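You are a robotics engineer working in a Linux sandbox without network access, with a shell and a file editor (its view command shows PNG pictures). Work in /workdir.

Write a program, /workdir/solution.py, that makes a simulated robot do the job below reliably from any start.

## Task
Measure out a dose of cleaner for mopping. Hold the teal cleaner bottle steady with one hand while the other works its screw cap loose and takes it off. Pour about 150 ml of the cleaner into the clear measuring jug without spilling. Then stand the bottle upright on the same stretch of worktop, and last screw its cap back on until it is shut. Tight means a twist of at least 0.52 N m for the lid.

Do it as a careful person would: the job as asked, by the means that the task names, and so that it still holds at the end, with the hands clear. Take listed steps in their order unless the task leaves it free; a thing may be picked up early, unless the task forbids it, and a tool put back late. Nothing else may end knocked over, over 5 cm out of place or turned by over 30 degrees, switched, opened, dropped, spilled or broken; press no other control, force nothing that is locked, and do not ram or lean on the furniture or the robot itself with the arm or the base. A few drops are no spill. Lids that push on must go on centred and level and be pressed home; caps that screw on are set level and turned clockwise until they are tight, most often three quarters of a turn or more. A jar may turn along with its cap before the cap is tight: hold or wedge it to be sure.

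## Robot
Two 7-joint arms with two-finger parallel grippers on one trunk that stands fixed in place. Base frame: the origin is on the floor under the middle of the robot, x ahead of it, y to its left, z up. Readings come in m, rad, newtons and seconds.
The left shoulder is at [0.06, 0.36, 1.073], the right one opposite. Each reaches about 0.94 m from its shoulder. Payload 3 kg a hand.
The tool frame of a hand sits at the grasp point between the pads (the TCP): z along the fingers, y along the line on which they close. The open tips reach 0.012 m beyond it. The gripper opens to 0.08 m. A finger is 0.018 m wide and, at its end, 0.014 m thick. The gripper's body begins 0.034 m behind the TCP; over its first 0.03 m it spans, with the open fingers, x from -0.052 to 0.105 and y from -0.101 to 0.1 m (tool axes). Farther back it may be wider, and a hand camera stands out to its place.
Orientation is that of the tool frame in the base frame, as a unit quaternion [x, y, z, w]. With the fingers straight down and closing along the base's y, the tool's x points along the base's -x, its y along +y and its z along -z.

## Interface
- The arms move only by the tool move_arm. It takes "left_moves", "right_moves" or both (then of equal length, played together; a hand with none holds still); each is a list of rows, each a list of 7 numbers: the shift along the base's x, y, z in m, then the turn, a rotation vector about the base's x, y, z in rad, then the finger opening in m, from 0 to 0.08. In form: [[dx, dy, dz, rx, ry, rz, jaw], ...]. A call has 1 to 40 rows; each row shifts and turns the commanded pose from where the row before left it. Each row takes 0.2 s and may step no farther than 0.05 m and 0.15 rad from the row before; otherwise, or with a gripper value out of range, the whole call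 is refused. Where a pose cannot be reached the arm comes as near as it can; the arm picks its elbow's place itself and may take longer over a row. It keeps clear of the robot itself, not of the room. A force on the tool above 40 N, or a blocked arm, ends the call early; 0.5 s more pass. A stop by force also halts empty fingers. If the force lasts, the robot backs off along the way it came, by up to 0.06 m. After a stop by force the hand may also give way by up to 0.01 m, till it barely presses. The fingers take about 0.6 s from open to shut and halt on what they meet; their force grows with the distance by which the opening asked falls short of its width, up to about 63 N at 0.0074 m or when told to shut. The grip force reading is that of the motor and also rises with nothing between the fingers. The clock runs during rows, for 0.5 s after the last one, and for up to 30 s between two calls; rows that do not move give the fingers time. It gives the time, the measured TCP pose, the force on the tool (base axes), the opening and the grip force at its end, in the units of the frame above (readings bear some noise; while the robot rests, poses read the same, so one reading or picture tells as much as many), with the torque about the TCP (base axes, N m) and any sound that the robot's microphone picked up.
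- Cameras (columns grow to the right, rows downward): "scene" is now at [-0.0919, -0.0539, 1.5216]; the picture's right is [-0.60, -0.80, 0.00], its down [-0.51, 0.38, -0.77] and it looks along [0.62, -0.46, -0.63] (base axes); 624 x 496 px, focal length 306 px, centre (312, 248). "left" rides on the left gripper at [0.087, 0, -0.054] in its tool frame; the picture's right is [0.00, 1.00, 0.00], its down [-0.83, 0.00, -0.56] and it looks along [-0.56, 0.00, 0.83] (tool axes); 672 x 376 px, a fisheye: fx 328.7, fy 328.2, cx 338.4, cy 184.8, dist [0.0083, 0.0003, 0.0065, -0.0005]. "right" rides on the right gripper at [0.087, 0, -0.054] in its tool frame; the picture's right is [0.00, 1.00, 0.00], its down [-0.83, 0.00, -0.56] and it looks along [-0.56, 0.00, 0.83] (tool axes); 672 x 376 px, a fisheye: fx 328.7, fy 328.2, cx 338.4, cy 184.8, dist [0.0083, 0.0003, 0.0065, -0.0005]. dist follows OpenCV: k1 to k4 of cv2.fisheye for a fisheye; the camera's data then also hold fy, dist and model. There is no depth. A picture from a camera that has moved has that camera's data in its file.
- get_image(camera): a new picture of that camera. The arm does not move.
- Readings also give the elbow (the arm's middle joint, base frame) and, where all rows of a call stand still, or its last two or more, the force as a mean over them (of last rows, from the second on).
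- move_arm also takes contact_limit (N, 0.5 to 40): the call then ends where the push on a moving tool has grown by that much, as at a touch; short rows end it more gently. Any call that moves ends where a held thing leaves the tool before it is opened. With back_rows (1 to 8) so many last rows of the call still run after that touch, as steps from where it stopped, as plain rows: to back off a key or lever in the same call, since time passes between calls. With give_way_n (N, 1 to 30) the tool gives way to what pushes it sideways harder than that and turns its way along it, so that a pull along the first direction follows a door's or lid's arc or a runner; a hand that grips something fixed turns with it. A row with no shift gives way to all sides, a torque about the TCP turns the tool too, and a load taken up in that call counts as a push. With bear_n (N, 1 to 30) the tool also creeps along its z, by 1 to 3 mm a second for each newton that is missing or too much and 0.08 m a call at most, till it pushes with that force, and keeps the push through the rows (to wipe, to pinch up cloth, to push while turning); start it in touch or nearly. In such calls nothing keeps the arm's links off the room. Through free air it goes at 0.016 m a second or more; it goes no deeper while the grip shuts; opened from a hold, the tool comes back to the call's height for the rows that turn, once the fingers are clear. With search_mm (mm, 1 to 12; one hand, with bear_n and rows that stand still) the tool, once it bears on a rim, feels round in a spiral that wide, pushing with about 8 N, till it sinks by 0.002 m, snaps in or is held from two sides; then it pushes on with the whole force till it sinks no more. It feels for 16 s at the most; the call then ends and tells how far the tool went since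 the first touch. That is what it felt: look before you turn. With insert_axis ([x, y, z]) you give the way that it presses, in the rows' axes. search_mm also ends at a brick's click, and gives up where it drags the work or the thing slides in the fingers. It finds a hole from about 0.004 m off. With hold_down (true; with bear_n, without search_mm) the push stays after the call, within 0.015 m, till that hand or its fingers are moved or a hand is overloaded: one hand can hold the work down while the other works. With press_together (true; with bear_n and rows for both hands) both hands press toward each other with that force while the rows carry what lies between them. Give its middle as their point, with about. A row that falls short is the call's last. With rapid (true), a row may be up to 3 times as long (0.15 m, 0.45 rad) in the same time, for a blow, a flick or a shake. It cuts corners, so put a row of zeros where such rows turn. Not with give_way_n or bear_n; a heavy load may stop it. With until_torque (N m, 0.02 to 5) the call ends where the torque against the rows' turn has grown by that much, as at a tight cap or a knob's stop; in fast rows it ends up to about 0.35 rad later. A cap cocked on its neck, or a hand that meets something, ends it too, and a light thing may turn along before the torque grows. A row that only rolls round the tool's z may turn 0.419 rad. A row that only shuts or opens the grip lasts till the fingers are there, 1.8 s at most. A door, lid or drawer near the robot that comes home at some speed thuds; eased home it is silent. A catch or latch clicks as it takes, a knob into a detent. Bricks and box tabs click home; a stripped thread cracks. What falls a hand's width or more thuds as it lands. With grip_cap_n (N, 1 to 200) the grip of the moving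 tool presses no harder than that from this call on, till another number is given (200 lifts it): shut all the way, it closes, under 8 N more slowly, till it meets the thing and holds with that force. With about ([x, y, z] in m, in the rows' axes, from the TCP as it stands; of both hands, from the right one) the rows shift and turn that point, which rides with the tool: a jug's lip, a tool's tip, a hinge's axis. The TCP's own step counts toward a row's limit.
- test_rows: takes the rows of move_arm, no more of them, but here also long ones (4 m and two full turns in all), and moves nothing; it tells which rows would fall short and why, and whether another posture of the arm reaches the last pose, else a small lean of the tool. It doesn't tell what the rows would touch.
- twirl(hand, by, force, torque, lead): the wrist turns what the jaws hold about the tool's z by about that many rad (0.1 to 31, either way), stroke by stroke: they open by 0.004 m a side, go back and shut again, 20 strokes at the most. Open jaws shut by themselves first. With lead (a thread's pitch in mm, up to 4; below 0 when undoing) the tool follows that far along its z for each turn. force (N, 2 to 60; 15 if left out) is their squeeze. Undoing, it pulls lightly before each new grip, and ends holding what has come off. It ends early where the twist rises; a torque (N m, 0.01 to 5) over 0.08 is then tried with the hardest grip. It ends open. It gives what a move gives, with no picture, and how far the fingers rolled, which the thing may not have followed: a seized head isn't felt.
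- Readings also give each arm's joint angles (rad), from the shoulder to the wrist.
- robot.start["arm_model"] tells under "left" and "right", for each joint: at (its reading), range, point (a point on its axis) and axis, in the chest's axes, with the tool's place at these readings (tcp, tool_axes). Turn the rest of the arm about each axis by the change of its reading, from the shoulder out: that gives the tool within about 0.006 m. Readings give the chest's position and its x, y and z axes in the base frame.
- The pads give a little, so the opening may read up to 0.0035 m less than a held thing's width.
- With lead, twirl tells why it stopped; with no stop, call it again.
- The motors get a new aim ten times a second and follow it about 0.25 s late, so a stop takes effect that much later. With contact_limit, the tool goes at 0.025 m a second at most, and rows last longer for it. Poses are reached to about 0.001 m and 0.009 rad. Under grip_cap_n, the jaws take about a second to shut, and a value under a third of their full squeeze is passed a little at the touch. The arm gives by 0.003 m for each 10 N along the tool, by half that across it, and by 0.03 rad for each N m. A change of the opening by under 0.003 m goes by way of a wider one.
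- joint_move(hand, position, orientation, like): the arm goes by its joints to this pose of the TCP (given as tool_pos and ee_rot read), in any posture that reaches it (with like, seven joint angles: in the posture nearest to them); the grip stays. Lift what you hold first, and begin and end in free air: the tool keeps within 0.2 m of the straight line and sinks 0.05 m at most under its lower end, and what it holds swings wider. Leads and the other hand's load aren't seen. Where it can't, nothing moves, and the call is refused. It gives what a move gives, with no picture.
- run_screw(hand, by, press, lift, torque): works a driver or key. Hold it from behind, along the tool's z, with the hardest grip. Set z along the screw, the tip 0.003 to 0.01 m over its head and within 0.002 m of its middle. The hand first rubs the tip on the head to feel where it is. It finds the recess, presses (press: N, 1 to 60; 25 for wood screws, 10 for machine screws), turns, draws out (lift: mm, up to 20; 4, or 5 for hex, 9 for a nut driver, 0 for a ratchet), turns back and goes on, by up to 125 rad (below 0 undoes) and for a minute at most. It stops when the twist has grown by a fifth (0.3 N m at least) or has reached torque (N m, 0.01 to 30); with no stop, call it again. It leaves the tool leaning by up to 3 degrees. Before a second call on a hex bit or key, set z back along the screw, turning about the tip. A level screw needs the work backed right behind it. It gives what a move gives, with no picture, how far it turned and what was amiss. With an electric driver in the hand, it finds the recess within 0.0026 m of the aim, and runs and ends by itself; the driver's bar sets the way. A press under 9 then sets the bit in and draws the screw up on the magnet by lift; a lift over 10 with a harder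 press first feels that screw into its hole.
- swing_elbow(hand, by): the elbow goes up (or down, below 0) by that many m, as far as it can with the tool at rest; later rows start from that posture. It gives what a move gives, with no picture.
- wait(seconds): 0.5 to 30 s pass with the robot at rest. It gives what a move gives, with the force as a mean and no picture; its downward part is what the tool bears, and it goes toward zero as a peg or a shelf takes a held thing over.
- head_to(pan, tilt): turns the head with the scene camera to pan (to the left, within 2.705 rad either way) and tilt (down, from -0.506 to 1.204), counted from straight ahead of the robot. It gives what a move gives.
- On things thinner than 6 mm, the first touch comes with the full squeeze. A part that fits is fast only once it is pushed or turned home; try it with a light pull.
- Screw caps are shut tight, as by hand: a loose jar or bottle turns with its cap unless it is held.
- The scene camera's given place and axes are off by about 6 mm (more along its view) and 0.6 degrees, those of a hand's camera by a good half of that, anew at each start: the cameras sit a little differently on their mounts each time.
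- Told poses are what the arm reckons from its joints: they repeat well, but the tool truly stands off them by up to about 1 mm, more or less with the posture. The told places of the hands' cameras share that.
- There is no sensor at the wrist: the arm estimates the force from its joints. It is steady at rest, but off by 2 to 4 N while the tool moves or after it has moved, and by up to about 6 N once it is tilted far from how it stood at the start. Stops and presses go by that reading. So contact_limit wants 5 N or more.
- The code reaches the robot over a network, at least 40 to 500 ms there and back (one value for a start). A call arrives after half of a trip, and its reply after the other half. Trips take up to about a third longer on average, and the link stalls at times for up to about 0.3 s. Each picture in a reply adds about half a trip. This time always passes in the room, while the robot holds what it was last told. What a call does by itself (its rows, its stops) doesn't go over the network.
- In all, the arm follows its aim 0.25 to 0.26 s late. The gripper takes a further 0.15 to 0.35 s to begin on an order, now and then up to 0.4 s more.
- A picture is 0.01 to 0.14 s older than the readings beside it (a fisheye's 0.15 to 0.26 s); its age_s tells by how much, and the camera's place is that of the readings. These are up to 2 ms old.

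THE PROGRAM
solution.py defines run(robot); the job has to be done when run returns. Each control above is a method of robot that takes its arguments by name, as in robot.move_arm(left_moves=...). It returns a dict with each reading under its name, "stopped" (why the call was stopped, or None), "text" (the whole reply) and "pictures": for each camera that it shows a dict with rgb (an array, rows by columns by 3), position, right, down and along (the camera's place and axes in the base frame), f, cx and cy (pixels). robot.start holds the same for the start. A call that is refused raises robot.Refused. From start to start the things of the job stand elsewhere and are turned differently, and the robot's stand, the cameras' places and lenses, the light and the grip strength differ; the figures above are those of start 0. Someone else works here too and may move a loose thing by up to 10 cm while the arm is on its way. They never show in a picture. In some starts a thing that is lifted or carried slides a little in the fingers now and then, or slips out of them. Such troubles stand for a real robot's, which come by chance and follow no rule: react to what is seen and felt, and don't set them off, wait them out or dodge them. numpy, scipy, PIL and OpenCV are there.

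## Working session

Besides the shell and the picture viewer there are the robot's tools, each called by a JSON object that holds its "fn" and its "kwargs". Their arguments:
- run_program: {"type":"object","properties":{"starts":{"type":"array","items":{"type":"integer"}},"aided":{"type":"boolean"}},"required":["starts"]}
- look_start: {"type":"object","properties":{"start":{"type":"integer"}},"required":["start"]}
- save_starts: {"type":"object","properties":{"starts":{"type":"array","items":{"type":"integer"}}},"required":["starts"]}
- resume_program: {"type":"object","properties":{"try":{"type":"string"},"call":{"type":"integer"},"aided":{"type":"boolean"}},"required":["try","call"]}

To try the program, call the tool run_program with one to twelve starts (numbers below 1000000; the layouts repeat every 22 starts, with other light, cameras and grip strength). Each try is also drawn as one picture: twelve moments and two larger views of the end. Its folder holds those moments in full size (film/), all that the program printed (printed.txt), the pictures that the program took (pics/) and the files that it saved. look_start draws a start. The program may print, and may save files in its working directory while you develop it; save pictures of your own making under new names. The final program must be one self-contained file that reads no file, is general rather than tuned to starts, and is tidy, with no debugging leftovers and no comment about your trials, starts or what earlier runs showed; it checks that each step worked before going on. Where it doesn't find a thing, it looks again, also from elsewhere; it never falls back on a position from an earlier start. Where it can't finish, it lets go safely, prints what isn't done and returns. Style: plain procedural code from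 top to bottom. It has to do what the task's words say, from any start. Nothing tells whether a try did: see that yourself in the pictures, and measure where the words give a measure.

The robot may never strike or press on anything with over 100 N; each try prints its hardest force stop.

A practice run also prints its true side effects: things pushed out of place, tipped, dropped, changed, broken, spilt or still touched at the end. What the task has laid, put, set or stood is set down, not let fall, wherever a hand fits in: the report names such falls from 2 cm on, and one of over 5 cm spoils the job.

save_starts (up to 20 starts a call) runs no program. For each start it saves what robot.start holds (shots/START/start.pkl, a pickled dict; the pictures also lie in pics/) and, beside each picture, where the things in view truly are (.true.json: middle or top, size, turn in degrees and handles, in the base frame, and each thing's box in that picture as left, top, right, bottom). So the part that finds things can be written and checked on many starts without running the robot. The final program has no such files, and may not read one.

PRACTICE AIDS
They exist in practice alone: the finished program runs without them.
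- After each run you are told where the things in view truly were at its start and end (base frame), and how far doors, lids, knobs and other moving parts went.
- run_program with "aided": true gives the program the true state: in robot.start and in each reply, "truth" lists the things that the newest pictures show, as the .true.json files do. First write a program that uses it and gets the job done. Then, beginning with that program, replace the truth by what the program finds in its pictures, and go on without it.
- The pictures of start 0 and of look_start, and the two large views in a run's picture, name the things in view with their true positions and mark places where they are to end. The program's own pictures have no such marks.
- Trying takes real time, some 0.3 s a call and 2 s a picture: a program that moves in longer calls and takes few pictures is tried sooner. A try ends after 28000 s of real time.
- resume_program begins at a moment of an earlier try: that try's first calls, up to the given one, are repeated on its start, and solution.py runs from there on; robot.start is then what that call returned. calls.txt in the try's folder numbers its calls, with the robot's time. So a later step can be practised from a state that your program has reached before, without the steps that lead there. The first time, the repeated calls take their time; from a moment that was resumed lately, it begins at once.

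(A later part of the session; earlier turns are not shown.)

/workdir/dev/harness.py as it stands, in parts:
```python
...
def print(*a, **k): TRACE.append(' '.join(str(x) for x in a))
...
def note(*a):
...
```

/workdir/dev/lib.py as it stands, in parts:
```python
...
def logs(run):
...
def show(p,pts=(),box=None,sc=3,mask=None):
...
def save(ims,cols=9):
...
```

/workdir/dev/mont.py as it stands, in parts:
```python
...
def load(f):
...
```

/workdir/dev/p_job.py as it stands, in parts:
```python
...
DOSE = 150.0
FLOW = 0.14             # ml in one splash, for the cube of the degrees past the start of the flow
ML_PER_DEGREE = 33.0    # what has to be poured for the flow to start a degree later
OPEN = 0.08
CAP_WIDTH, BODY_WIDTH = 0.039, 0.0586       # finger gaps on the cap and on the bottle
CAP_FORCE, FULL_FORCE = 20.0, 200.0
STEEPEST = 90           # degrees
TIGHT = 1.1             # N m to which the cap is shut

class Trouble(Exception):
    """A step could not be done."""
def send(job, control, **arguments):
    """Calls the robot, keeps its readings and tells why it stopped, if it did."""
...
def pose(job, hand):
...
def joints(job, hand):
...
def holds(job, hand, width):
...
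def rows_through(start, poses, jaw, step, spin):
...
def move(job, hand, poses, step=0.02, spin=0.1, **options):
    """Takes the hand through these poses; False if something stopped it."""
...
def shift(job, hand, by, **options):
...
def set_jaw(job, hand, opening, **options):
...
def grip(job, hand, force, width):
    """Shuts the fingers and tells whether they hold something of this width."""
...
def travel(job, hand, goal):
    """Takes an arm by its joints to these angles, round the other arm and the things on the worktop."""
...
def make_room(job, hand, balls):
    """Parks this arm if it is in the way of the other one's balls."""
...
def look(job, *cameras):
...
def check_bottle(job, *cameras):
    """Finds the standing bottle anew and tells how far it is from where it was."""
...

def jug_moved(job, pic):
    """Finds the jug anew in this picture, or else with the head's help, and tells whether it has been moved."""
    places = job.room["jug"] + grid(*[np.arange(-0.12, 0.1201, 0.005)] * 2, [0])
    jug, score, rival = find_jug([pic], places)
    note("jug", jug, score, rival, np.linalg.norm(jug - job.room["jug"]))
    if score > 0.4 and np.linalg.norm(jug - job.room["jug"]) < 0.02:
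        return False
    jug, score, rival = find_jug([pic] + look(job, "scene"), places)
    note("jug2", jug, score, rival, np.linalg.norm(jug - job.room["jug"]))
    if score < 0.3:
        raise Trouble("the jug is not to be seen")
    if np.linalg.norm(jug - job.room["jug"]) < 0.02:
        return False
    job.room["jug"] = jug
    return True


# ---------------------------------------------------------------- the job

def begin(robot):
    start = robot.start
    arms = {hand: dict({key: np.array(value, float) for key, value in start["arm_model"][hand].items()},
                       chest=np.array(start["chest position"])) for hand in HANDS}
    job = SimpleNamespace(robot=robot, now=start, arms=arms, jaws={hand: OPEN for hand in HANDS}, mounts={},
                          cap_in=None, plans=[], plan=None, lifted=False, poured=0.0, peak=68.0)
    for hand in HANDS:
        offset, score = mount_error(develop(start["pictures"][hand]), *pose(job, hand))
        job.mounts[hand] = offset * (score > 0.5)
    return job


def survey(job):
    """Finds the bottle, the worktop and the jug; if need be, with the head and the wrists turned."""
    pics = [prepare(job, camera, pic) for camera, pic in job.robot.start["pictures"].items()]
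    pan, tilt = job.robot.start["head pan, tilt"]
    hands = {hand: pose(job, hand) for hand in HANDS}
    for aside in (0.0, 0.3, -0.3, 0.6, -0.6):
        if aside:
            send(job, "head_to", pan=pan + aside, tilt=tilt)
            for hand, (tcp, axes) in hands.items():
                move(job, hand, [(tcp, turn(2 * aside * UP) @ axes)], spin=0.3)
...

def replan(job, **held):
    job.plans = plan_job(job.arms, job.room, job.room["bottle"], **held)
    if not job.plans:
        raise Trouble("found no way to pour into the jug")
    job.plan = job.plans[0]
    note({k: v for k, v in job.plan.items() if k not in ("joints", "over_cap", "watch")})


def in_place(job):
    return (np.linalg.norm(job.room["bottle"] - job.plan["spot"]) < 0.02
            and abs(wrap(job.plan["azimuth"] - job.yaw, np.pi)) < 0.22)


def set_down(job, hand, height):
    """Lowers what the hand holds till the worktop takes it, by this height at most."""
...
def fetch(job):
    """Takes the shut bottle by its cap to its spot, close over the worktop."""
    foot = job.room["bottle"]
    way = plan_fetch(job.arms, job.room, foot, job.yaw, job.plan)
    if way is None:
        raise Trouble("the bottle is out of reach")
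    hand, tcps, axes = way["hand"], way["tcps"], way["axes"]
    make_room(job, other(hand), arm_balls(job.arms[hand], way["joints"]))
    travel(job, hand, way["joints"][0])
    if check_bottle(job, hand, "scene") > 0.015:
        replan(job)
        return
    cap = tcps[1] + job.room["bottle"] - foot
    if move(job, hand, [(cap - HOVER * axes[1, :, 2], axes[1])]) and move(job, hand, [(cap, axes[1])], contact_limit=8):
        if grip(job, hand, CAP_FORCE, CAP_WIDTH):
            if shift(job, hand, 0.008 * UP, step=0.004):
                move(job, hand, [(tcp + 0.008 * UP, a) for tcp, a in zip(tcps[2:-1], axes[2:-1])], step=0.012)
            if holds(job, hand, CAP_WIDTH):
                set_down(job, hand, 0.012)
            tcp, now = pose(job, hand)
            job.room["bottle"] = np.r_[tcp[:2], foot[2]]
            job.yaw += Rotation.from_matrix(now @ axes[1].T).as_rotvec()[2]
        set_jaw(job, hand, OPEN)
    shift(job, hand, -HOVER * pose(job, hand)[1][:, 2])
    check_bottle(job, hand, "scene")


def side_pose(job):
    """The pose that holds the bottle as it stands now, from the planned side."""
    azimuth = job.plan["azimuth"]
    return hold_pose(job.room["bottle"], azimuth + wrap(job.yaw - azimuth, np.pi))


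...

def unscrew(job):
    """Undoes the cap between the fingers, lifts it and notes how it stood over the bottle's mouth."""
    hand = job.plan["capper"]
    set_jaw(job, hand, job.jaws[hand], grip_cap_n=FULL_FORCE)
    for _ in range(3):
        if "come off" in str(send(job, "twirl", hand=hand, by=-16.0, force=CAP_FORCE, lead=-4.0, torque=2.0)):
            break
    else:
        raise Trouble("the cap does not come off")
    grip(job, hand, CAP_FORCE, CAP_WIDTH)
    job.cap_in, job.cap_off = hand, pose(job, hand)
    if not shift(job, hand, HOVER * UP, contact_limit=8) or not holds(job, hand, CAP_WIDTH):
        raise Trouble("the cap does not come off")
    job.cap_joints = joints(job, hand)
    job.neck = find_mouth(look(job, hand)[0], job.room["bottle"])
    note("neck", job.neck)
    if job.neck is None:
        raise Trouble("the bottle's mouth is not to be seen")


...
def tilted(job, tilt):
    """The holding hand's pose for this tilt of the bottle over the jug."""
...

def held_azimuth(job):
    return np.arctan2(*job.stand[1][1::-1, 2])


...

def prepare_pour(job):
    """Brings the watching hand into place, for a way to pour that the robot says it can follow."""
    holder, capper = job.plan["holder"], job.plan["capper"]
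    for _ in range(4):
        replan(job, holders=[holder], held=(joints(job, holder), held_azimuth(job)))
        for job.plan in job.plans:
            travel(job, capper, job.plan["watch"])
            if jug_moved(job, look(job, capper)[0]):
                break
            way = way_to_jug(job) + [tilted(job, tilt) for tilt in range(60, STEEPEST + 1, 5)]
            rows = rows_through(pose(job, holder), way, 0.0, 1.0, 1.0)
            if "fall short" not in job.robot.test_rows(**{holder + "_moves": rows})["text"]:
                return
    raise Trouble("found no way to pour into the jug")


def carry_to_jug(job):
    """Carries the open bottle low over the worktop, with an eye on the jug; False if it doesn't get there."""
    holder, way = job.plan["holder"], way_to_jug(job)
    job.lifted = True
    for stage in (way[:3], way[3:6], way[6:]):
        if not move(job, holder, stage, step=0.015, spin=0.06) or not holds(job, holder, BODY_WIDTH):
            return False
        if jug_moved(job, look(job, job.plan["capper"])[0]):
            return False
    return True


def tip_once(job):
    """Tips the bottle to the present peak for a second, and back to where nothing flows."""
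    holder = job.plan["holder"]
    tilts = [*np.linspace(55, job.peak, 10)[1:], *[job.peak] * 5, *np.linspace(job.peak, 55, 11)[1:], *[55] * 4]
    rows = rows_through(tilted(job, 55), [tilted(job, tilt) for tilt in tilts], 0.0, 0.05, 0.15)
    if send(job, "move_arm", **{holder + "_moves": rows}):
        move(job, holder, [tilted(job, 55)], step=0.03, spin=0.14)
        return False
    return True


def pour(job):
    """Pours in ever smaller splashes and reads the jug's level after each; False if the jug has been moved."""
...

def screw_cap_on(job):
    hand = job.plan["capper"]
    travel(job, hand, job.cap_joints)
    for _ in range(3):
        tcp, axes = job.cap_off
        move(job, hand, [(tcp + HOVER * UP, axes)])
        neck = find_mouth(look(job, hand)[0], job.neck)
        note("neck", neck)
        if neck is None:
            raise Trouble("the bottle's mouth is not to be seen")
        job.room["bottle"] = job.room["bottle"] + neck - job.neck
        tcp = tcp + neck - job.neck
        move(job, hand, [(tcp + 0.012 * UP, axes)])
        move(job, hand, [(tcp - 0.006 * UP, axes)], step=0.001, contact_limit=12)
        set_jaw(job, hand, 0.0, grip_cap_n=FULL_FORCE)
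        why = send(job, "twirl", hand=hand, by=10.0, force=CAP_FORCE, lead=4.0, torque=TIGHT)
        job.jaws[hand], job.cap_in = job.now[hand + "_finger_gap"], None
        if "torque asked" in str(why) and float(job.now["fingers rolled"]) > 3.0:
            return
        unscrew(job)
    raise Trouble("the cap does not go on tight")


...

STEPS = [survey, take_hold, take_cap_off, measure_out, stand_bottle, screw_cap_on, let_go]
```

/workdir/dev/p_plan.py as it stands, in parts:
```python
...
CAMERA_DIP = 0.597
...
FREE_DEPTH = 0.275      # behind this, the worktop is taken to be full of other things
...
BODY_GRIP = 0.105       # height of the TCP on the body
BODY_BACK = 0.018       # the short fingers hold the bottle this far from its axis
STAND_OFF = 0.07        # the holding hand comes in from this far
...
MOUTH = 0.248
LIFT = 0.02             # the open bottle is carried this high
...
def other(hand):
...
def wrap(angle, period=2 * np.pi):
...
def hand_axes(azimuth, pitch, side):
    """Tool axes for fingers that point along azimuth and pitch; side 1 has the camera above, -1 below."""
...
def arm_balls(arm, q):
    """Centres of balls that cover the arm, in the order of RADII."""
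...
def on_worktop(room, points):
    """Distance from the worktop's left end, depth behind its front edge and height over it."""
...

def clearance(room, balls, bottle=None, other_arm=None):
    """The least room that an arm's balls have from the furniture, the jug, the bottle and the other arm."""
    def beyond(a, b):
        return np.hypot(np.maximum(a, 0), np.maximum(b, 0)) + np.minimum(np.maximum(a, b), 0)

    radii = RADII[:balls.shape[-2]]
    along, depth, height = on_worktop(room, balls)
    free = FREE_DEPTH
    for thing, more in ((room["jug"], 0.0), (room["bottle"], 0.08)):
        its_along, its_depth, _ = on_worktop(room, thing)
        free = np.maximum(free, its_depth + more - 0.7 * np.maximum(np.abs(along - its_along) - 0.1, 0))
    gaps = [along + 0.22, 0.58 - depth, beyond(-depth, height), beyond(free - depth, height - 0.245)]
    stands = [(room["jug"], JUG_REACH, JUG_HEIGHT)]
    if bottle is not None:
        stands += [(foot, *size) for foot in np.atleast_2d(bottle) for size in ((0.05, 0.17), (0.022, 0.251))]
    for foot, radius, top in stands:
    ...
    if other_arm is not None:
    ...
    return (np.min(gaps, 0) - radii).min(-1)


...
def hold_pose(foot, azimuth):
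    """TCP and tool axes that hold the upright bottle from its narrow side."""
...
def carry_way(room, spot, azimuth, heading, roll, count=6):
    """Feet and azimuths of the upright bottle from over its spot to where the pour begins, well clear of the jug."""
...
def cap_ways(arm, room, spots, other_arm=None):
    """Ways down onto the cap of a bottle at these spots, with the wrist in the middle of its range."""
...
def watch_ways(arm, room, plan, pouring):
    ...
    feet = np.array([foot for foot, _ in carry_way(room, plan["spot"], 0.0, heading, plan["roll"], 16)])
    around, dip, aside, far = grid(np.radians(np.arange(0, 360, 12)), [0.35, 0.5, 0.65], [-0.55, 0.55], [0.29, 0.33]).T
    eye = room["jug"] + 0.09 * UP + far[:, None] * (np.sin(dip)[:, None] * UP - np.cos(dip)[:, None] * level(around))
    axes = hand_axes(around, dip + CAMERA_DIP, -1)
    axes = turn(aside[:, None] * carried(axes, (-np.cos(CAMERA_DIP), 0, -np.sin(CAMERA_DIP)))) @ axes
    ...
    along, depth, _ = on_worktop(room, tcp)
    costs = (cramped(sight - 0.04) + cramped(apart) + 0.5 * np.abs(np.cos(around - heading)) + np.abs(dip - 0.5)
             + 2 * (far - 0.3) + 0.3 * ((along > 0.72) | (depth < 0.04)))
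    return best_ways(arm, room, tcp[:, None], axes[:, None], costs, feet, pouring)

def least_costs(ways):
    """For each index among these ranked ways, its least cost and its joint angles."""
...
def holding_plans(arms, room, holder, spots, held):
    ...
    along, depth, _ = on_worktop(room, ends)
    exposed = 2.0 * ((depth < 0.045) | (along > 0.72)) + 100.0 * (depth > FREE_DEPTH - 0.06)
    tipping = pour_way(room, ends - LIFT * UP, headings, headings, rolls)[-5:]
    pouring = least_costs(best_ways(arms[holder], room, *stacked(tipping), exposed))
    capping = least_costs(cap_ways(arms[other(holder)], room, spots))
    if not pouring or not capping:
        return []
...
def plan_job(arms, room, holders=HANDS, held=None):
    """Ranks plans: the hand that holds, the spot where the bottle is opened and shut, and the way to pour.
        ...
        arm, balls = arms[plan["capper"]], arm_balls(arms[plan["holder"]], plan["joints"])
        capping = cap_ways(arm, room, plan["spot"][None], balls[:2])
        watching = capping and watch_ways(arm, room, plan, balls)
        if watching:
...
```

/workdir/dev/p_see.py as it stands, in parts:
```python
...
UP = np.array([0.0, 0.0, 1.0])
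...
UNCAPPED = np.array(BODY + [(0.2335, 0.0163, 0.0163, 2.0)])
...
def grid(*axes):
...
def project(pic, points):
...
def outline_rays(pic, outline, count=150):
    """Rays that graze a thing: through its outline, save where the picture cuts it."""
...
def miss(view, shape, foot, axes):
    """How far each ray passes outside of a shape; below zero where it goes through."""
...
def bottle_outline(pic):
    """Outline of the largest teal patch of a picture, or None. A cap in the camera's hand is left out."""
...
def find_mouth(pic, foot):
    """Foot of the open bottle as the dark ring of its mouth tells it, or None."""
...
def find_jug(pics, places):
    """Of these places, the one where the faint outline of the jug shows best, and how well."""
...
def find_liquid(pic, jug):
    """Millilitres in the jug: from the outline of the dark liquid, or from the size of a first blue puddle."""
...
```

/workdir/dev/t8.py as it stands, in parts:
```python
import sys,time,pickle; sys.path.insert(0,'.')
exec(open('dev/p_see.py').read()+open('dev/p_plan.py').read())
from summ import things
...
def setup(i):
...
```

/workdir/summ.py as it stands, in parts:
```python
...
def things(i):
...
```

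```bash
cd /workdir && python3 - <<'EOF'
s=open('dev/p_plan.py').read()
def rep(a,b):
    global s
    assert a in s, a
    s=s.replace(a,b)
rep('''def clearance(room''','''def free_depth(room, along):
    """How far back the worktop is free: deeper where the jug or the bottle stands."""
    free = FREE_DEPTH
    for thing, more in ((room["jug"], 0.0), (room["bottle"], 0.08)):
        its_along, its_depth, _ = on_worktop(room, thing)
        free = np.maximum(free, its_depth + more - 0.7 * np.maximum(np.abs(along - its_along) - 0.1, 0))
    return free


def clearance(room''')
rep('''    free = FREE_DEPTH
    for thing, more in ((room["jug"], 0.0), (room["bottle"], 0.08)):
        its_along, its_depth, _ = on_worktop(room, thing)
        free = np.maximum(free, its_depth + more - 0.7 * np.maximum(np.abs(along - its_along) - 0.1, 0))
    gaps = [along + 0.22, 0.58 - depth, beyond(-depth, height), beyond(free - depth, height - 0.245)]
''','''    gaps = [along + 0.22, 0.58 - depth, beyond(-depth, height), beyond(free_depth(room, along) - depth, height - 0.245)]
''')
rep("100.0 * (depth > FREE_DEPTH - 0.06)","100.0 * (depth > free_depth(room, along) - 0.06)")
rep('''    around, dip, aside, far = grid(np.radians(np.arange(0, 360, 12)), [0.35, 0.5, 0.65], [-0.55, 0.55], [0.29, 0.33]).T
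''','''    around, dip, far, aside, side = grid(np.radians(np.arange(0, 360, 12)), [0.35, 0.5, 0.65, 0.8], [0.29, 0.33, 0.38],
                                         [-0.55, 0.55], [-1, 1]).T
''')
rep("axes = hand_axes(around, dip + CAMERA_DIP, -1)","axes = hand_axes(around, dip - side * CAMERA_DIP, side)")
rep("+ np.abs(dip - 0.5)\n             + 2 * (far - 0.3)","+ 12 * (dip - 0.45) ** 2\n             + 5 * (far - 0.29)")
open('dev/p_plan.py','w').write(s)
EOF
(OMP_NUM_THREADS=1 python3 dev/t13.py 1 6 10 > /tmp/a.txt & OMP_NUM_THREADS=1 python3 dev/t13.py 16 19 2 > /tmp/b.txt; wait); cat /tmp/a.txt /tmp/b.txt; grep cost runs/020_start16/trace.txt runs/020_start10/trace.txt
```

```text
1 jug [0.64 0.07 0.  ] shoulders [array([ 0.19, -0.47,  0.16]), array([ 0.91, -0.47,  0.16])] inward 0
   left 4 h-100+ 4.0/0.8/0.4  h-130+ 4.3/0.5/0.5  h-70+ 4.3/0.8/0.5  h-50+ 4.6/0.8/0.5  h-80+ 4.9/0.8/0.5  h-59+ 5.5/0.8/0.5  h20- 7.3/0.4/0.3
   right 156 h-90+ 1.1/0.7/2.0  h-110+ 1.1/0.4/6.4  h-100+ 1.1/0.5/3.1  h-119+ 1.2/0.3/-  h-130+ 1.2/0.2/-  h-80+ 3.2/0.7/1.6
6 jug [0.53 0.19 0.  ] shoulders [array([ 0.09, -0.52,  0.16]), array([ 0.81, -0.52,  0.16])] inward 0
   left 4 h-50+ 3.4/2.2/0.2  h-59+ 3.4/2.2/0.2  h-70+ 3.4/2.2/0.2  h-80+ 3.5/2.2/0.2  h-90+ 4.5/2.2/0.1  h-40+ 5.4/2.3/0.2  h59- 5.5/2.2/2.4  h-29+ 5.5/2.2/0.2  h-20+ 6.4/2.2/0.5  h29- 7.9/2.2/0.8
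   right 101 h-90+ 1.2/0.6/-  h-80+ 1.3/0.7/-  h50- 1.7/0.2/1.0  h59- 1.7/0.3/1.0  h-70+ 3.3/0.8/-  h10- 3.6/0.3/0.7  h0- 3.6/0.2/1.2  h20- 3.6/0.2/0.8  h29- 3.6/0.2/0.9  h40- 3.7/0.2/1.0
10 jug [0.54 0.16 0.  ] shoulders [array([ 0.09, -0.52,  0.16]), array([ 0.81, -0.52,  0.16])] inward 0
   left 0 
   right 98 h-90+ 1.2/0.6/-  h-100+ 1.3/0.5/3.9  h-80+ 1.3/0.5/4.1  h-70+ 3.2/0.8/2.7  h0- 3.7/0.2/1.6  h10- 3.7/0.3/1.5  h20- 3.7/0.2/1.6  h29- 3.8/0.2/1.7  h50- 3.8/0.2/1.8  h40- 3.8/0.3/1.7
16 jug [0.65 0.37 0.  ] shoulders [array([ 0.14, -0.47,  0.16]), array([ 0.86, -0.47,  0.16])] inward 0
   left 84 h-50+ 1.7/0.3/0.8
   right 180 h10- 1.4/0.2/2.2  h-50+ 3.5/0.3/-  h-40+ 3.6/0.2/3.3
19 jug [0.53 0.19 0.  ] shoulders [array([ 0.14, -0.47,  0.16]), array([ 0.86, -0.47,  0.16])] inward 0
   left 0 
   right 112 h-80+ 1.1/0.7/3.4  h-90+ 1.1/0.6/3.3  h50- 1.7/0.2/1.4  h59- 1.7/0.3/1.4  h-70+ 1.8/0.6/2.1  h-59+ 4.7/0.8/1.5
2 jug [0.56 0.17 0.  ] shoulders [array([ 0.19, -0.47,  0.16]), array([ 0.91, -0.47,  0.16])] inward 0
   left 0 
   right 124 h-80+ 1.1/0.7/3.3  h-90+ 1.1/0.6/3.4  h-100+ 1.2/0.4/2.8  h-70+ 1.6/0.5/2.2  h-59+ 4.1/0.8/1.4
runs/020_start16/trace.txt:    {'cost': 1.1, 'holder': 'left', 'capper': 'right', 'spot': [0.61, -0.02, 0.91], 'azimuth': 0.52, 'heading': -1.05, 'roll': 1.0}
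runs/020_start16/trace.txt:    {'cost': 2.15, 'holder': 'left', 'capper': 'right', 'spot': [0.61, -0.02, 0.91], 'azimuth': 0.55, 'heading': -0.79, 'roll': 1.0}
runs/020_start10/trace.txt:    {'cost': 1.19, 'holder': 'right', 'capper': 'left', 'spot': [0.66, 0.19, 0.91], 'azimuth': -0.53, 'heading': 1.04, 'roll': -1.0}
runs/020_start10/trace.txt:    {'cost': 1.23, 'holder': 'right', 'capper': 'left', 'spot': [0.66, 0.19, 0.91], 'azimuth': -0.46, 'heading': 0.52, 'roll': -1.0}
```

```bash
cd /workdir && python3 - <<'EOF'
s=open('dev/p_job.py').read()
def rep(a,b):
    global s
    assert a in s, a
    s=s.replace(a,b)
def between(a,b): return s[s.index(a):s.index(b)]
rep(between("FLOW = 0.14","OPEN = 0.08"),'''FLOW = 1.2              # ml in one splash, for the square of the degrees past the start of the flow
ML_PER_DEGREE = 49.0    # what has to be poured for the flow to start a degree later
''')
rep("STEEPEST = 90           # degrees\n","FLATTEST, STEEPEST = 70, 90                 # tilts of the splashes, in degrees\n")
rep(between("def jug_moved","# ---------------------------------------------------------------- the job"),'''def jug_moved(job, pic):
    """Looks for the jug in this picture, in doubt with the head's help, and tells whether it has been moved."""
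    near, wide = (job.room["jug"] + grid(*[np.arange(-far, far + 0.001, 0.005)] * 2, [0]) for far in (0.01, 0.12))
    pics = [pic]
    for least in (0.4, 0.3):
        here, (jug, best, _) = find_jug(pics, near)[1], find_jug(pics, wide)
        note("jug", jug, here, best, np.linalg.norm(jug - job.room["jug"]))
        if here > max(least, best - 0.08):
            return False
        if len(pics) == 1:
            pics += look(job, "scene")
    if best < 0.3:
        raise Trouble("the jug is not to be seen")
    job.room["jug"] = jug
    return True


def held_pose(job):
    holder = job.plan["holder"]
    look(job, holder)
    return np.zeros(3)


def slid_badly(job):
    """Measures how the bottle has slid in the fingers and tells whether it needs a new grip."""
    if not holds(job, job.plan["holder"], BODY_WIDTH):
        return True
    found = held_pose(job)
    if found is not None and job.gripped_at is not None:
        job.slid = found - job.gripped_at
    note("slid", job.slid)
    return (np.abs(job.slid) > SLIDE_LIMITS).any()


def for_slide(job, poses):
    """Shifts the holder's poses so that the slid bottle keeps its height and, when tilted, its lip's place."""
    up, out, tip = job.slid
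    rise, aside = max(0.05 * abs(tip) - up, 0), out + tip * (MOUTH - BODY_GRIP)
    return [(tcp + rise * UP - aside * min(3 * (1 - axes[2, 0]), 1) * axes[:, 2], axes) for tcp, axes in poses]


''')
rep("TIGHT = 1.1 ","SLIDE_LIMITS = (0.01, 0.007, 0.12)          # along the bottle, along the fingers, and tipped (rad)\nTIGHT = 1.1 ")
rep("cap_in=None, plans=[], plan=None, lifted=False, poured=0.0, peak=68.0)","plan=None, cap_in=None, lifted=False, shut=True, poured=0.0, peaks=[])")
rep(between("def replan","def in_place"),'''def plans(job, **held):
    found = plan_job(job.arms, job.room, **held)
    if not found:
        raise Trouble("found no way to pour into the jug")
    note({k: v for k, v in found[0].items() if k not in ("joints", "over_cap", "watch")})
    return found


''')
rep("        replan(job)\n        return","        job.plan = plans(job)[0]\n        return")
rep(between("def side_pose","def unscrew"),'''def grip_body(job):
    """Comes in on the standing bottle's narrow side and grips it; False, with the hand back, if that fails."""
    holder = job.plan["holder"]
    azimuth = np.arctan2(*pose(job, holder)[1][1::-1, 2])
    tcp, axes = hold_pose(job.room["bottle"], azimuth + wrap(job.yaw - azimuth, np.pi))
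    before = [(tcp - STAND_OFF * axes[:, 2], axes)]
    if move(job, holder, before) and move(job, holder, [(tcp, axes)], contact_limit=7):
        if grip(job, holder, FULL_FORCE, BODY_WIDTH):
            job.gripped_at, job.slid = held_pose(job), np.zeros(3)
            return True
        set_jaw(job, holder, OPEN)
    move(job, holder, before)
    return False


def take_hold(job):
    """Brings the bottle to where both hands can work on it, and grips its body."""
    job.plan = plans(job)[0]
    for _ in range(10):
        if not in_place(job):
            fetch(job)
            continue
        holder, capper = job.plan["holder"], job.plan["capper"]
        make_room(job, holder, arm_balls(job.arms[capper], job.plan["over_cap"]))
        travel(job, capper, job.plan["over_cap"])
        travel(job, holder, job.plan["joints"][0])
        check_bottle(job, capper, holder)
        if in_place(job) and grip_body(job):
            return
    raise Trouble("could not take hold of the bottle")


''')
rep("    job.cap_in, job.cap_off = hand, pose(job, hand)\n","    job.cap_in, job.cap_off, job.shut = hand, pose(job, hand), False\n")
rep(between("def held_azimuth","def screw_cap_on"),'''def prepare_pour(job):
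    """Brings the watching hand into place, for a way to pour that the robot says it can follow."""
    holder, capper = job.plan["holder"], job.plan["capper"]
    azimuth = np.arctan2(*pose(job, holder)[1][1::-1, 2])
    for _ in range(4):
        for plan in plans(job, holders=[holder], held=(joints(job, holder), azimuth)):
            job.plan = plan
            travel(job, capper, plan["watch"])
            if jug_moved(job, look(job, capper)[0]):
                break
            stands = carry_way(job.room, plan["spot"], azimuth, plan["heading"], plan["roll"])
            job.way = [hold_pose(*stand) for stand in stands] + [tilted(job, tilt) for tilt in range(5, 56, 5)]
            pouring = [tilted(job, tilt) for tilt in range(60, STEEPEST + 1, 5)]
            rows = rows_through(pose(job, holder), job.way + pouring, 0.0, 1.0, 1.0)
            if "fall short" not in job.robot.test_rows(**{holder + "_moves": rows})["text"]:
                return
    raise Trouble("found no way to pour into the jug")


def carry(job, poses):
    return move(job, job.plan["holder"], for_slide(job, poses), step=0.015, spin=0.06)


def carry_to_jug(job):
    """Carries the open bottle low over the worktop, with an eye on it and the jug; False if it doesn't get there."""
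    job.lifted = True
    for stage in (job.way[:3], job.way[3:6], job.way[6:]):
        if not carry(job, stage) or slid_badly(job) or jug_moved(job, look(job, job.plan["capper"])[0]):
            return False
    return True


def next_peak(job):
    """The tilt for the next splash, from the start of the flow that explains what the splashes so far gave."""
    if not job.peaks:
        return FLATTEST
    onsets = np.arange(50, STEEPEST, 0.02)
    total = np.zeros(len(onsets))
    for peak in job.peaks:
        total += FLOW * np.clip(peak - onsets - total / ML_PER_DEGREE, 0, None) ** 2
    wanted = min(45, 0.7 * (DOSE - job.poured) + 5)
    onset = onsets[np.abs(total - job.poured).argmin()] + job.poured / ML_PER_DEGREE
    return min(onset + np.sqrt(wanted / FLOW), job.peaks[-1] + 2.5)


def splash(job, peak):
    """Tips the bottle to this tilt for a second, and back to where nothing flows."""
    holder = job.plan["holder"]
    tilts = [*np.linspace(55, peak, 10), *[peak] * 5, *np.linspace(peak, 55, 11)[1:], *[55] * 4]
    way = for_slide(job, [tilted(job, tilt) for tilt in tilts])
    move(job, holder, way[:1]) if np.linalg.norm(way[0][0] - pose(job, holder)[0]) > 0.004 else None
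    if send(job, "move_arm", **{holder + "_moves": rows_through(way[0], way[1:], 0.0, 0.05, 0.15)}):
        move(job, holder, way[:1], step=0.03, spin=0.14)
        return False
    job.peaks.append(peak)
    return True


def pour(job):
    """Pours in ever smaller splashes and reads the jug's level after each, till the dose is in or something is amiss."""
    while not dosed(job):
        peak = next_peak(job)
        if peak > STEEPEST:
            raise Trouble("the jug does not fill")
        smooth = splash(job, peak)
        pic = look(job, job.plan["capper"])[0]
        if jug_moved(job, pic):
            job.poured = find_liquid(pic, job.room["jug"])
            return
        job.poured = find_liquid(pic, job.room["jug"])
        note("POUR", peak, job.poured)
        if slid_badly(job) or not smooth:
            return


def dosed(job):
    return job.poured > DOSE - 5


def stand_bottle(job):
    """Takes the bottle back the way it came, lets it stand and holds it anew; also if it is lost on the way."""
    holder = job.plan["holder"]
    for _ in range(4):
        if not job.lifted:
            return
        at, turned = pose(job, holder)
        nearest = np.argmin([np.linalg.norm(tcp - at) + np.linalg.norm(axes - turned) for tcp, axes in job.way])
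        for stage in (job.way[nearest:4:-1], job.way[min(nearest, 5)::-1]):
            arrived = holds(job, holder, BODY_WIDTH) and carry(job, stage)
            slid_badly(job)
        if holds(job, holder, BODY_WIDTH):
            if not arrived:
                continue
            set_down(job, holder, pose(job, holder)[0][2] - job.way[0][0][2] + LIFT + min(job.slid[0], 0) + 0.004)
        set_jaw(job, holder, OPEN)
        tcp, axes = pose(job, holder)
        job.lifted, job.yaw = False, np.arctan2(*axes[1::-1, 2])
        job.room["bottle"] = np.r_[(tcp + BODY_BACK * axes[:, 2])[:2], job.room["corner"][2]]
        send(job, "wait", seconds=1.0)
        shift(job, holder, -STAND_OFF * axes[:, 2])
        if not any(check_bottle(job, holder) < 0.15 and grip_body(job) for _ in range(3)):
            raise Trouble("could not take hold of the bottle again")
        job.lifted = not arrived
    if job.lifted:
        raise Trouble("the bottle could not be brought back")


def measure_out(job):
    for _ in range(5):
        prepare_pour(job)
        if carry_to_jug(job):
            pour(job)
        stand_bottle(job)
        if dosed(job):
            return
    raise Trouble("the pour was cut short again and again")


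''')
rep('''        neck = find_mouth(look(job, hand)[0], job.neck)
''','''        neck = find_mouth(look(job, hand)[0], job.room["bottle"])
''')
rep('''        job.room["bottle"] = job.room["bottle"] + neck - job.neck
''','''        job.room["bottle"] = neck
''')
rep('''> 3.0:
            return
''','''> 3.0:
            job.shut = True
            return
''')
rep("STEPS = [survey, take_hold, take_cap_off, measure_out, stand_bottle, screw_cap_on, let_go]","STEPS = [survey, take_hold, take_cap_off, measure_out, screw_cap_on, let_go]")
open('dev/p_job.py','w').write(s)
EOF
python3 dev/build.py STEPS
```

```text
(no output)
```

{"fn": "run_program", "kwargs": {"starts": [6,11,17,19], "aided": true}}

```text
start 6: the program ran to its end; ended at 307 s after 122 calls; force stops 0; side effects: none; picture: runs/022_start6/film.png
truly, at the start (base frame, m): cleaner bottle middle [0.614, 0.323, 1.034], turned 112.0 degrees; measuring jug middle [0.789, -0.092, 0.982], turned -11.0 degrees; left tea point worktop top [0.888, 0.072, 0.91], turned -90.0 degrees; lid middle [0.614, 0.323, 1.149], turned 112.0 degrees
truly, at the end (base frame, m): cleaner bottle middle [0.654, 0.052, 1.034], turned 143.0 degrees; measuring jug middle [0.789, -0.092, 0.982], turned -11.0 degrees; left tea point worktop top [0.888, 0.072, 0.91], turned -90.0 degrees; lid middle [0.654, 0.052, 1.149], turned -72.0 degrees; kettle switch middle [0.871, 0.135, 0.948], turned to 0.0 degrees (shut 0.0, open 14.0); kettle lid middle [0.969, 0.187, 1.125], turned to -0.0 degrees (shut 0.0, open 82.0); kettle middle [0.968, 0.159, 1.024], turned -90.0 degrees; kettle base middle [0.968, 0.19, 0.921], turned -90.0 degrees
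truly, parts that move: kettle lid turns from 0 (shut) to 82 (open) degrees: -0 at the start, -0 to -0 on the way, -0 at the end; kettle switch turns from 0 (shut) to 14 (open) degrees: 0 at the start, 0 to 0 on the way, 0 at the end
ml [0, 0, 0, 5, 16, 49, 95, 134, 149] | === done let_go at call 122

start 11: the program ran to its end; ended at 119 s after 38 calls; force stops 0; side effects: floor cleaner is still touched; floor cleaner/cap is still touched; picture: runs/022_start11/film.png
truly, at the start (base frame, m): cleaner bottle middle [0.701, 0.341, 1.034], turned -177.0 degrees; measuring jug middle [0.66, -0.18, 0.982], turned 36.0 degrees; left tea point worktop top [0.838, 0.072, 0.91], turned -90.0 degrees; lid middle [0.701, 0.341, 1.149], turned -177.0 degrees
truly, at the end (base frame, m): cleaner bottle middle [0.609, 0.036, 1.034], turned -168.0 degrees; measuring jug middle [0.66, -0.18, 0.982], turned 36.0 degrees; left tea point worktop top [0.838, 0.072, 0.91], turned -90.0 degrees; lid middle [0.609, 0.036, 1.203], turned 150.0 degrees; kettle switch middle [0.821, 0.135, 0.948], turned to 0.0 degrees (shut 0.0, open 14.0); kettle middle [0.918, 0.159, 1.024], turned -90.0 degrees; kettle lid middle [0.919, 0.187, 1.125], turned to -0.0 degrees (shut 0.0, open 82.0); kettle base middle [0.918, 0.19, 0.921], turned -90.0 degrees; kitchen roll middle [0.938, -0.148, 1.025], turned -180.0 degrees
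truly, parts that move: kettle lid turns from 0 (shut) to 82 (open) degrees: -0 at the start, -0 to -0 on the way, -0 at the end; kettle switch turns from 0 (shut) to 14 (open) degrees: 0 at the start, 0 to 0 on the way, 0 at the end
ml [] |  plans(job, holders=[holder], held=(joints(job, holder), azimuth)):
                ~~~~~^^^^^^^^^^^^^^^^^^^^^^^^^^^^^^^^^^^^^^^^^^^^^^^^^^^^^^^^^^^^
  File "solution.py", line 937, in plans
    raise Trouble("found no way to pour into the jug")
<run_path>.Trouble: found no way to pour into the jug

start 17: the program ran to its end; ended at 138 s after 43 calls; force stops 0; side effects: floor cleaner is still touched; floor cleaner/cap is still touched; picture: runs/022_start17/film.png
truly, at the start (base frame, m): cleaner bottle middle [0.692, 0.159, 1.034], turned 142.0 degrees; measuring jug middle [0.86, -0.229, 0.982], turned 9.0 degrees; left tea point worktop top [0.838, 0.072, 0.91], turned -90.0 degrees; lid middle [0.692, 0.159, 1.149], turned 142.0 degrees
truly, at the end (base frame, m): cleaner bottle middle [0.613, -0.059, 1.034], turned 112.0 degrees; measuring jug middle [0.86, -0.229, 0.982], turned 9.0 degrees; left tea point worktop top [0.838, 0.072, 0.91], turned -90.0 degrees; lid middle [0.613, -0.058, 1.204], turned 100.0 degrees; kettle switch middle [0.821, 0.135, 0.948], turned to 0.0 degrees (shut 0.0, open 14.0); kettle middle [0.918, 0.159, 1.024], turned -90.0 degrees; kettle base middle [0.918, 0.19, 0.921], turned -90.0 degrees; kettle lid middle [0.919, 0.187, 1.125], turned to -0.0 degrees (shut 0.0, open 82.0); kitchen roll middle [1.008, -0.021, 1.025], turned 180.0 degrees
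truly, parts that move: kettle lid turns from 0 (shut) to 82 (open) degrees: -0 at the start, -0 to -0 on the way, -0 at the end; kettle switch turns from 0 (shut) to 14 (open) degrees: 0 at the start, 0 to 0 on the way, 0 at the end
ml [] |  plans(job, holders=[holder], held=(joints(job, holder), azimuth)):
                ~~~~~^^^^^^^^^^^^^^^^^^^^^^^^^^^^^^^^^^^^^^^^^^^^^^^^^^^^^^^^^^^^
  File "solution.py", line 937, in plans
    raise Trouble("found no way to pour into the jug")
<run_path>.Trouble: found no way to pour into the jug

start 19: the program ran to its end; ended at 298 s after 108 calls; force stops 0; side effects: none; picture: runs/022_start19/film.png
truly, at the start (base frame, m): cleaner bottle middle [0.617, 0.212, 1.034], turned -160.0 degrees; measuring jug middle [0.702, -0.018, 0.982], turned 132.0 degrees; left tea point worktop top [0.838, 0.122, 0.91], turned -90.0 degrees; lid middle [0.617, 0.212, 1.149], turned -160.0 degrees
truly, at the end (base frame, m): cleaner bottle middle [0.604, 0.136, 1.034], turned 139.0 degrees; measuring jug middle [0.702, -0.018, 0.982], turned 132.0 degrees; left tea point worktop top [0.838, 0.122, 0.91], turned -90.0 degrees; lid middle [0.604, 0.136, 1.149], turned -125.0 degrees; kettle switch middle [0.821, 0.185, 0.948], turned to 0.0 degrees (shut 0.0, open 14.0); kettle lid middle [0.919, 0.237, 1.125], turned to -0.0 degrees (shut 0.0, open 82.0); kettle middle [0.918, 0.209, 1.024], turned -90.0 degrees; kettle base middle [0.918, 0.24, 0.921], turned -90.0 degrees
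truly, parts that move: kettle lid turns from 0 (shut) to 82 (open) degrees: -0 at the start, -0 to -0 on the way, -0 at the end; kettle switch turns from 0 (shut) to 14 (open) degrees: 0 at the start, 0 to 0 on the way, 0 at the end
ml [0, 0, 0, 6, 21, 42, 113, 144, 147] | === done let_go at call 108
```

```bash
cd /workdir && cat > /tmp/d.py <<'EOF'
exec(open('/workdir/dev/lib.py').read())
ob=best_ways
def best_ways(arm,room,tcps,axes,costs,*a,**k):
    r=ob(arm,room,tcps,axes,costs,*a,**k); print('  ',tcps.shape,(costs<100).sum(),len(r),[round(x[0],2) for x in r[:3]]); return r
for run in ('022_start11','022_start17'):
    d=pickle.load(open(f'runs/{run}/state_take_cap_off.pkl','rb')); c=pickle.load(open(f'runs/{run}/calls.pkl','rb'))[-1]
    p=d['plan']; h=p['holder']; R=Rotation.from_quat(c[h+'_ee_rot']).as_matrix(); az=np.arctan2(*R[1::-1,2])
    print({k:v for k,v in p.items() if k not in ('joints','watch','over_cap')},d['room'],az); print(np.array(c[h+'_joint angles']),p['joints'][1])
    print(plan_job(d['arms'],d['room'],[h],(np.array(c[h+'_joint angles']),az))[:1])
EOF
python3 /tmp/d.py; cut -c1-200 runs/022_start17/trace.txt | head -50
```

```text
{'cost': np.float64(1.7723648429528953), 'holder': 'left', 'capper': 'right', 'spot': array([0.6108, 0.0318, 0.9097]), 'azimuth': np.float64(0.16853292519943408), 'heading': np.float64(-1.4022634015954625), 'roll': np.float64(1.0)} {'corner': array([0.5333, 0.4523, 0.9097]), 'inward': np.float64(-0.00599999999999889), 'jug': array([ 0.6458, -0.187 ,  0.9097]), 'bottle': array([0.6074, 0.0355, 0.9097])} 0.1713303873196901
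[ 0.757  0.265  0.031  2.262 -2.1    1.244 -0.527] [ 0.786   0.274   0.0004  2.2468 -2.0933  1.2281 -0.5285]
   (62, 5, 3) 46 37 [np.float64(0.51), np.float64(0.51), np.float64(0.51)]
   (1, 2, 3) 1 2 [np.float64(0.0), np.float64(0.0)]
   (13, 10, 3) 9 8 [np.float64(1.07), np.float64(1.12), np.float64(1.13)]
   (1, 2, 3) 1 0 []
   (1, 2, 3) 1 0 []
   (1, 2, 3) 1 0 []
   (1, 2, 3) 1 0 []
   (1, 2, 3) 1 0 []
   (1, 2, 3) 1 0 []
   (1, 2, 3) 1 0 []
   (1, 2, 3) 1 0 []
[]
{'cost': np.float64(4.339760258948558), 'holder': 'right', 'capper': 'left', 'spot': array([ 0.6117, -0.0574,  0.9106]), 'azimuth': np.float64(-1.2177304763960295), 'heading': np.float64(0.353065850398867), 'roll': np.float64(-1.0)} {'corner': array([0.5296, 0.4522, 0.9106]), 'inward': np.float64(0.00400000000000111), 'jug': array([ 0.8517, -0.2315,  0.9106]), 'bottle': array([ 0.6129, -0.0588,  0.9106])} -1.2454270527032891
[ 1.164  0.857 -0.428  1.401 -0.991  1.829 -0.941] [ 1.1956  0.8428 -0.457   1.4405 -0.9928  1.7956 -0.9362]
   (62, 5, 3) 22 25 [np.float64(0.51), np.float64(0.51), np.float64(0.51)]
   (1, 2, 3) 1 2 [np.float64(0.05), np.float64(0.05)]
   (8, 10, 3) 8 7 [np.float64(1.45), np.float64(2.57), np.float64(3.5)]
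   (1, 2, 3) 1 0 []
   (1, 2, 3) 1 0 []
   (1, 2, 3) 1 0 []
   (1, 2, 3) 1 0 []
   (1, 2, 3) 1 0 []
   (1, 2, 3) 1 0 []
   (1, 2, 3) 1 0 []
[]
    survey [0.6938 0.1569 0.9106] -0.6789 [0.5296 0.4522 0.9106] 0.004 [ 0.8517 -0.2315  0.9106] 0.8264 0.5592 0.7885 0.4243
=== done survey at call 0
    {'cost': 4.34, 'holder': 'right', 'capper': 'left', 'spot': [0.61, -0.06, 0.91], 'azimuth': -1.22, 'heading': 0.35, 'roll': -1.0}
#1 jm right travel<make_room<fetch<take_hold posture off 0.01  |c [0.692 0.159 1.034] y142 t0 |l [0.692 0.159 1.149] y142 t0 |m [ 0.842 -0.232  0.982] y9 t0
#3 pic left check_bottle<fetch<take_hold 
#4 pic scene check_bottle<fetch<take_hold 
    bottle [0.6905 0.1592 0.9106] 140.8437 0.004
#5 move_arm fetch<take_hold t16.3 l [0.6903, 0.1595, 1.1965] F [-0.1, -0.8, 0.4] Tz -0.17 g 0.0799 
#6 move_arm fetch<take_hold t19.2 l [0.6903, 0.1592, 1.1521] F [0.1, 0.4, 1.1] Tz 0.0 g 0.0799 
#7 move_arm set_jaw<grip<fetch<take_hold t23.2 l [0.6901, 0.1591, 1.1517] F [0.6, 0.1, 1.5] Tz 0.09 g 0.0389 
#8 move_arm shift<fetch<take_hold t24.9 l [0.6909, 0.1588, 1.1584] F [-1.3, 0.4, -9.3] Tz -0.2 g 0.0389  |c [0.693 0.159 1.041] y142 t0 |l [0.693 0.158 1.156] y142 t0
#9 move_arm fetch<take_hold t29.9 l [0.6119, -0.0574, 1.1609] F [0.4, -0.1, -8.1] Tz -0.02 g 0.0389  |c [ 0.613 -0.059  1.043] y112 t0 |l [ 0.613 -0.059  1.159] y112 t0
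#10 move_arm shift<set_down<fetch t33.3 l [0.6115, -0.0576, 1.1518] F [0.7, -0.4, -0.7] Tz -0.09 g 0.0389  |c [ 0.613 -0.059  1.034] y112 t0 |l [ 0.613 -0.059  1.15 ] y112 t0
#11 move_arm set_jaw<fetch<take_hold t36.1 l [0.6118, -0.0577, 1.1523] F [0.6, -0.3, 0.6] Tz -0.06 g 0.0799  |c [ 0.612 -0.059  1.034] y112 t0 |l [ 0.612 -0.059  1.149] y112 t0
#12 move_arm shift<fetch<take_hold t37.7 l [0.6111, -0.0568, 1.1944] F [-0.3, -0.4, 0.2] Tz -0.04 g 0.0799 
#13 pic left check_bottle<fetch<take_hold 
#14 pic scene check_bottle<fetch<take_hold 
    bottle [ 0.6104 -0.0571  0.9106] 110.6405 0.0012
#22 jm right travel<take_hold posture off 0.19 
#27 pic left check_bottle<take_hold 
#28 pic right check_bottle<take_hold 
    bottle [ 0.6121 -0.058   0.9106] 108.4515 0.002
#29 move_arm grip_body<take_hold t61.6 r [0.5838, 0.0266, 1.016] F [-0.9, 1.4, 4.0] Tz 0.26 g 0.0799 
#30 move_arm grip_body<take_hold t65.5 r [0.607, -0.0411, 1.0155] F [-0.8, 2.6, 3.2] Tz 0.23 g 0.0799 
#31 move_arm set_jaw<grip<grip_body<take_hold t67.4 r [0.6067, -0.0419, 1.0157] F [-0.8, 1.7, 3.7] Tz 0.16 g 0.0598  |c [ 0.613 -0.059  1.034] y112 t0 |l [ 0.613 -0.059  1.149] y112 t0
#32 pic right held_pose<grip_body<take_hold 
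=== done take_hold at call 32
#33 move_arm take_cap_off t70.3 l [0.6124, -0.0581, 1.1967] F [0.6, -0.3, 0.7] Tz -0.01 g 0.0799  |l [ 0.613 -0.059  1.15 ] y112 t0
#34 pic left take_cap_off 
#35 move_arm take_cap_off t74.1 l [0.6121, -0.0581, 1.1961] F [0.5, 0.1, 0.5] Tz -0.16 g 0.0799 
#36 pic left take_cap_off 
    top [ 0.6129 -0.0588  0.9091]
#37 move_arm take_cap_off t77.0 l [0.6124, -0.0586, 1.1952] F [-0.4, -0.2, 0.8] Tz 0.02 g 0.0799 
#38 move_arm take_cap_off t79.7 l [0.613, -0.0589, 1.1506] F [0.9, -1.0, 1.1] Tz -0.09 g 0.0799 
#39 move_arm set_jaw<unscrew<take_cap_off t80.7 l [0.6131, -0.0589, 1.1506] F [0.6, -1.1, 1.0] Tz -0.08 g 0.0799 
#40 twirl unscrew<take_cap_off t133.5 l [0.6132, -0.0594, 1.1626] F [0.0, 0.7, 0.2] Tz -0.12 g 0.0389 ('stopped', 'it has come off its thread and is still held') ('fingers rolled', '-8.901') ('strokes
#41 move_arm set_jaw<grip<unscrew<take_cap_off t135.0 l [0.6132, -0.0594, 1.1626] F [0.5, 0.0, 0.2] Tz -0.13 g 0.0384 
#42 move_arm shift<unscrew<take_cap_off t137.8 l [0.6128, -0.0587, 1.2076] F [-0.2, 0.1, -0.4] Tz -0.06 g 0.0386  |l [ 0.613 -0.058  1.204] y100 t0
#43 pic left unscrew<take_cap_off 
    neck [ 0.6141 -0.0593  0.9106]
=== done take_cap_off at call 43
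Traceback (most recent call last):
  File "solution.py", line 1272, in run
    step(job); job.n = p.n
    ~~~~^^^^^
  File "solution.py", line 1166, in measure_out
    prepare_pour(job)
    ~~~~~~~~~~~~^^^^^
  File "solution.py", line 1062, in prepare_pour
    for plan in plans(job, holders=[holder], held=(joints(job, holder), azimuth)):
```

```bash
cd /workdir && cat summ.py | head -20; cat > /tmp/d.py <<'EOF'
exec(open('dev/t8.py').read().split("if __name__")[0])
import glob,os
for i in range(22):
    s,arms,room,b,yaw=setup(i); th=things(i)
    o={k:np.array(on_worktop(room,np.array(v.get('centre') or v.get('top'))))[:2] for k,v in th.items() if k in('kitchen roll','kettle')}
    print(i,'jug',np.array(on_worktop(room,room['jug']))[:2],'bottle',np.array(on_worktop(room,b))[:2],o,'chest',np.array(on_worktop(room,arms['left']['chest']))[:2],round(np.degrees(room['inward'])),[k for k in th if k not in('cleaner bottle','lid','measuring jug','left tea point worktop')])
EOF
python3 /tmp/d.py; grep -ho "kitchen roll middle [^;]*" runs/*/*.txt | sort | uniq -c | head -30
```

```text
import json,pickle,numpy as np,glob
def things(i):
    th={}
    for c in ['scene','left','right']:
        for t in json.load(open(f'shots/{i}/pics/000_{c}.true.json'))['things']:
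            th.setdefault(t['name'],dict(t,cams=''))['cams']+=c[0]
    return th
if __name__=='__main__':
  for i in range(40):
    s=pickle.load(open(f'shots/{i}/start.pkl','rb'))
    th=things(i)
    b=th['cleaner bottle'];j=th['measuring jug'];w=th['left tea point worktop']
    print(i,'B',b['centre'][:2],b['yaw'],b['cams'],'J',j['centre'][:2],j['yaw'],j['cams'],'W',w.get('top'),w.get('yaw'),'L',np.round(s['left_tool_pos'],2),'R',np.round(s['right_tool_pos'],2), [n for n in th if n not in('cleaner bottle','measuring jug','left tea point worktop','lid')], b['size']==[0.1,0.062,0.248], j['size']==[0.173, 0.12, 0.145])
0 jug [0.48 0.19] bottle [0.24 0.05] {} chest [ 0.45 -0.53] -45 []
1 jug [0.64 0.07] bottle [0.2  0.07] {} chest [ 0.55 -0.53] 0 []
2 jug [0.56 0.17] bottle [0.25 0.08] {} chest [ 0.55 -0.53] 0 []
3 jug [0.59 0.24] bottle [0.17 0.1 ] {} chest [ 0.45 -0.58] 0 []
4 jug [0.65 0.14] bottle [0.33 0.12] {} chest [ 0.5  -0.58] 0 []
5 jug [0.56 0.21] bottle [0.35 0.05] {} chest [ 0.5  -0.53] 0 ['kettle lid', 'kettle switch']
6 jug [0.53 0.19] bottle [0.12 0.04] {} chest [ 0.45 -0.58] 0 []
7 jug [0.58 0.1 ] bottle [0.3  0.06] {} chest [ 0.5  -0.53] 0 []
8 jug [0.61 0.11] bottle [0.11 0.15] {} chest [ 0.45 -0.53] 0 []
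9 jug [0.57 0.1 ] bottle [0.3  0.07] {} chest [ 0.5  -0.53] 0 ['kettle lid']
10 jug [0.54 0.16] bottle [0.04 0.26] {} chest [ 0.45 -0.58] 0 []
11 jug [0.64 0.12] bottle [0.1  0.17] {} chest [ 0.45 -0.53] 0 []
12 jug [0.52 0.17] bottle [0.26 0.18] {} chest [ 0.3  -0.53] 0 ['kettle lid']
13 jug [0.59 0.15] bottle [0.33 0.15] {} chest [ 0.5  -0.53] 0 ['kettle lid']
14 jug [0.62 0.08] bottle [0.17 0.06] {} chest [ 0.45 -0.53] 0 []
15 jug [0.72 0.2 ] bottle [0.47 0.07] {} chest [ 0.5  -0.53] 0 ['kettle lid', 'kettle switch']
16 jug [0.65 0.37] bottle [0.51 0.1 ] {} chest [ 0.5  -0.53] 0 []
17 jug [0.68 0.31] bottle [0.29 0.16] {} chest [ 0.45 -0.53] 0 []
18 jug [0.63 0.21] bottle [0.1  0.05] {} chest [ 0.5  -0.53] 0 []
19 jug [0.53 0.19] bottle [0.28 0.09] {} chest [ 0.5  -0.53] 0 []
20 jug [0.56 0.27] bottle [0.2  0.11] {} chest [ 0.45 -0.53] 0 []
21 jug [0.63 0.07] bottle [0.16 0.15] {} chest [ 0.5  -0.53] 0 []
```

```bash
cd /workdir && python3 - <<'EOF'
s=open('dev/p_plan.py').read()
def rep(a,b):
    global s
    assert a in s, a
    s=s.replace(a,b)
rep("    capping = least_costs(cap_ways(arms[other(holder)], room, spots))\n","    capping = {0: (0.0, None)} if held else least_costs(cap_ways(arms[other(holder)], room, spots))\n")
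rep('''        capping = cap_ways(arm, room, plan["spot"][None], balls[:2])
''','''        capping = [(0.0, 0, [None])] if held else cap_ways(arm, room, plan["spot"][None], balls[:2])
''')
rep("free_depth(room, along) - 0.06)","free_depth(room, along) - 0.05)")
open('dev/p_plan.py','w').write(s)
EOF
cat > /tmp/d.py <<'EOF'
exec(open('/workdir/dev/lib.py').read())
ims=[]
for run in ('022_start6','022_start19'):
    L=logs(run); P=[p for p in L.values() if p['e']['who'].startswith('held_pose')]
    for p in (P[0],P[3],P[-4]):
        tcp,R=p['tool']; foot=tcp+R@[-BODY_GRIP,0,BODY_BACK]; A=R@np.array([[0,0,1],[0,-1,0],[1,0,0]])
        o=bottle_outline(p); eye,ways=outline_rays(p,o)
        m=miss((eye,ways),UNCAPPED,foot,A); u=project(p,eye+ways)
        ims.append(show(p,[u[m<-0.002],u[np.abs(m)<0.002],u[m>0.002]],None,1))
save(ims,3)
EOF
python3 /tmp/d.py; python3 dev/slide.py 022
```

```text
022_start11
022_start17
022_start19
022_start6
  #71 splash<pour<measure_out cleaner bottle slid [-0.9 -0.3  3.9] tilt 55
```

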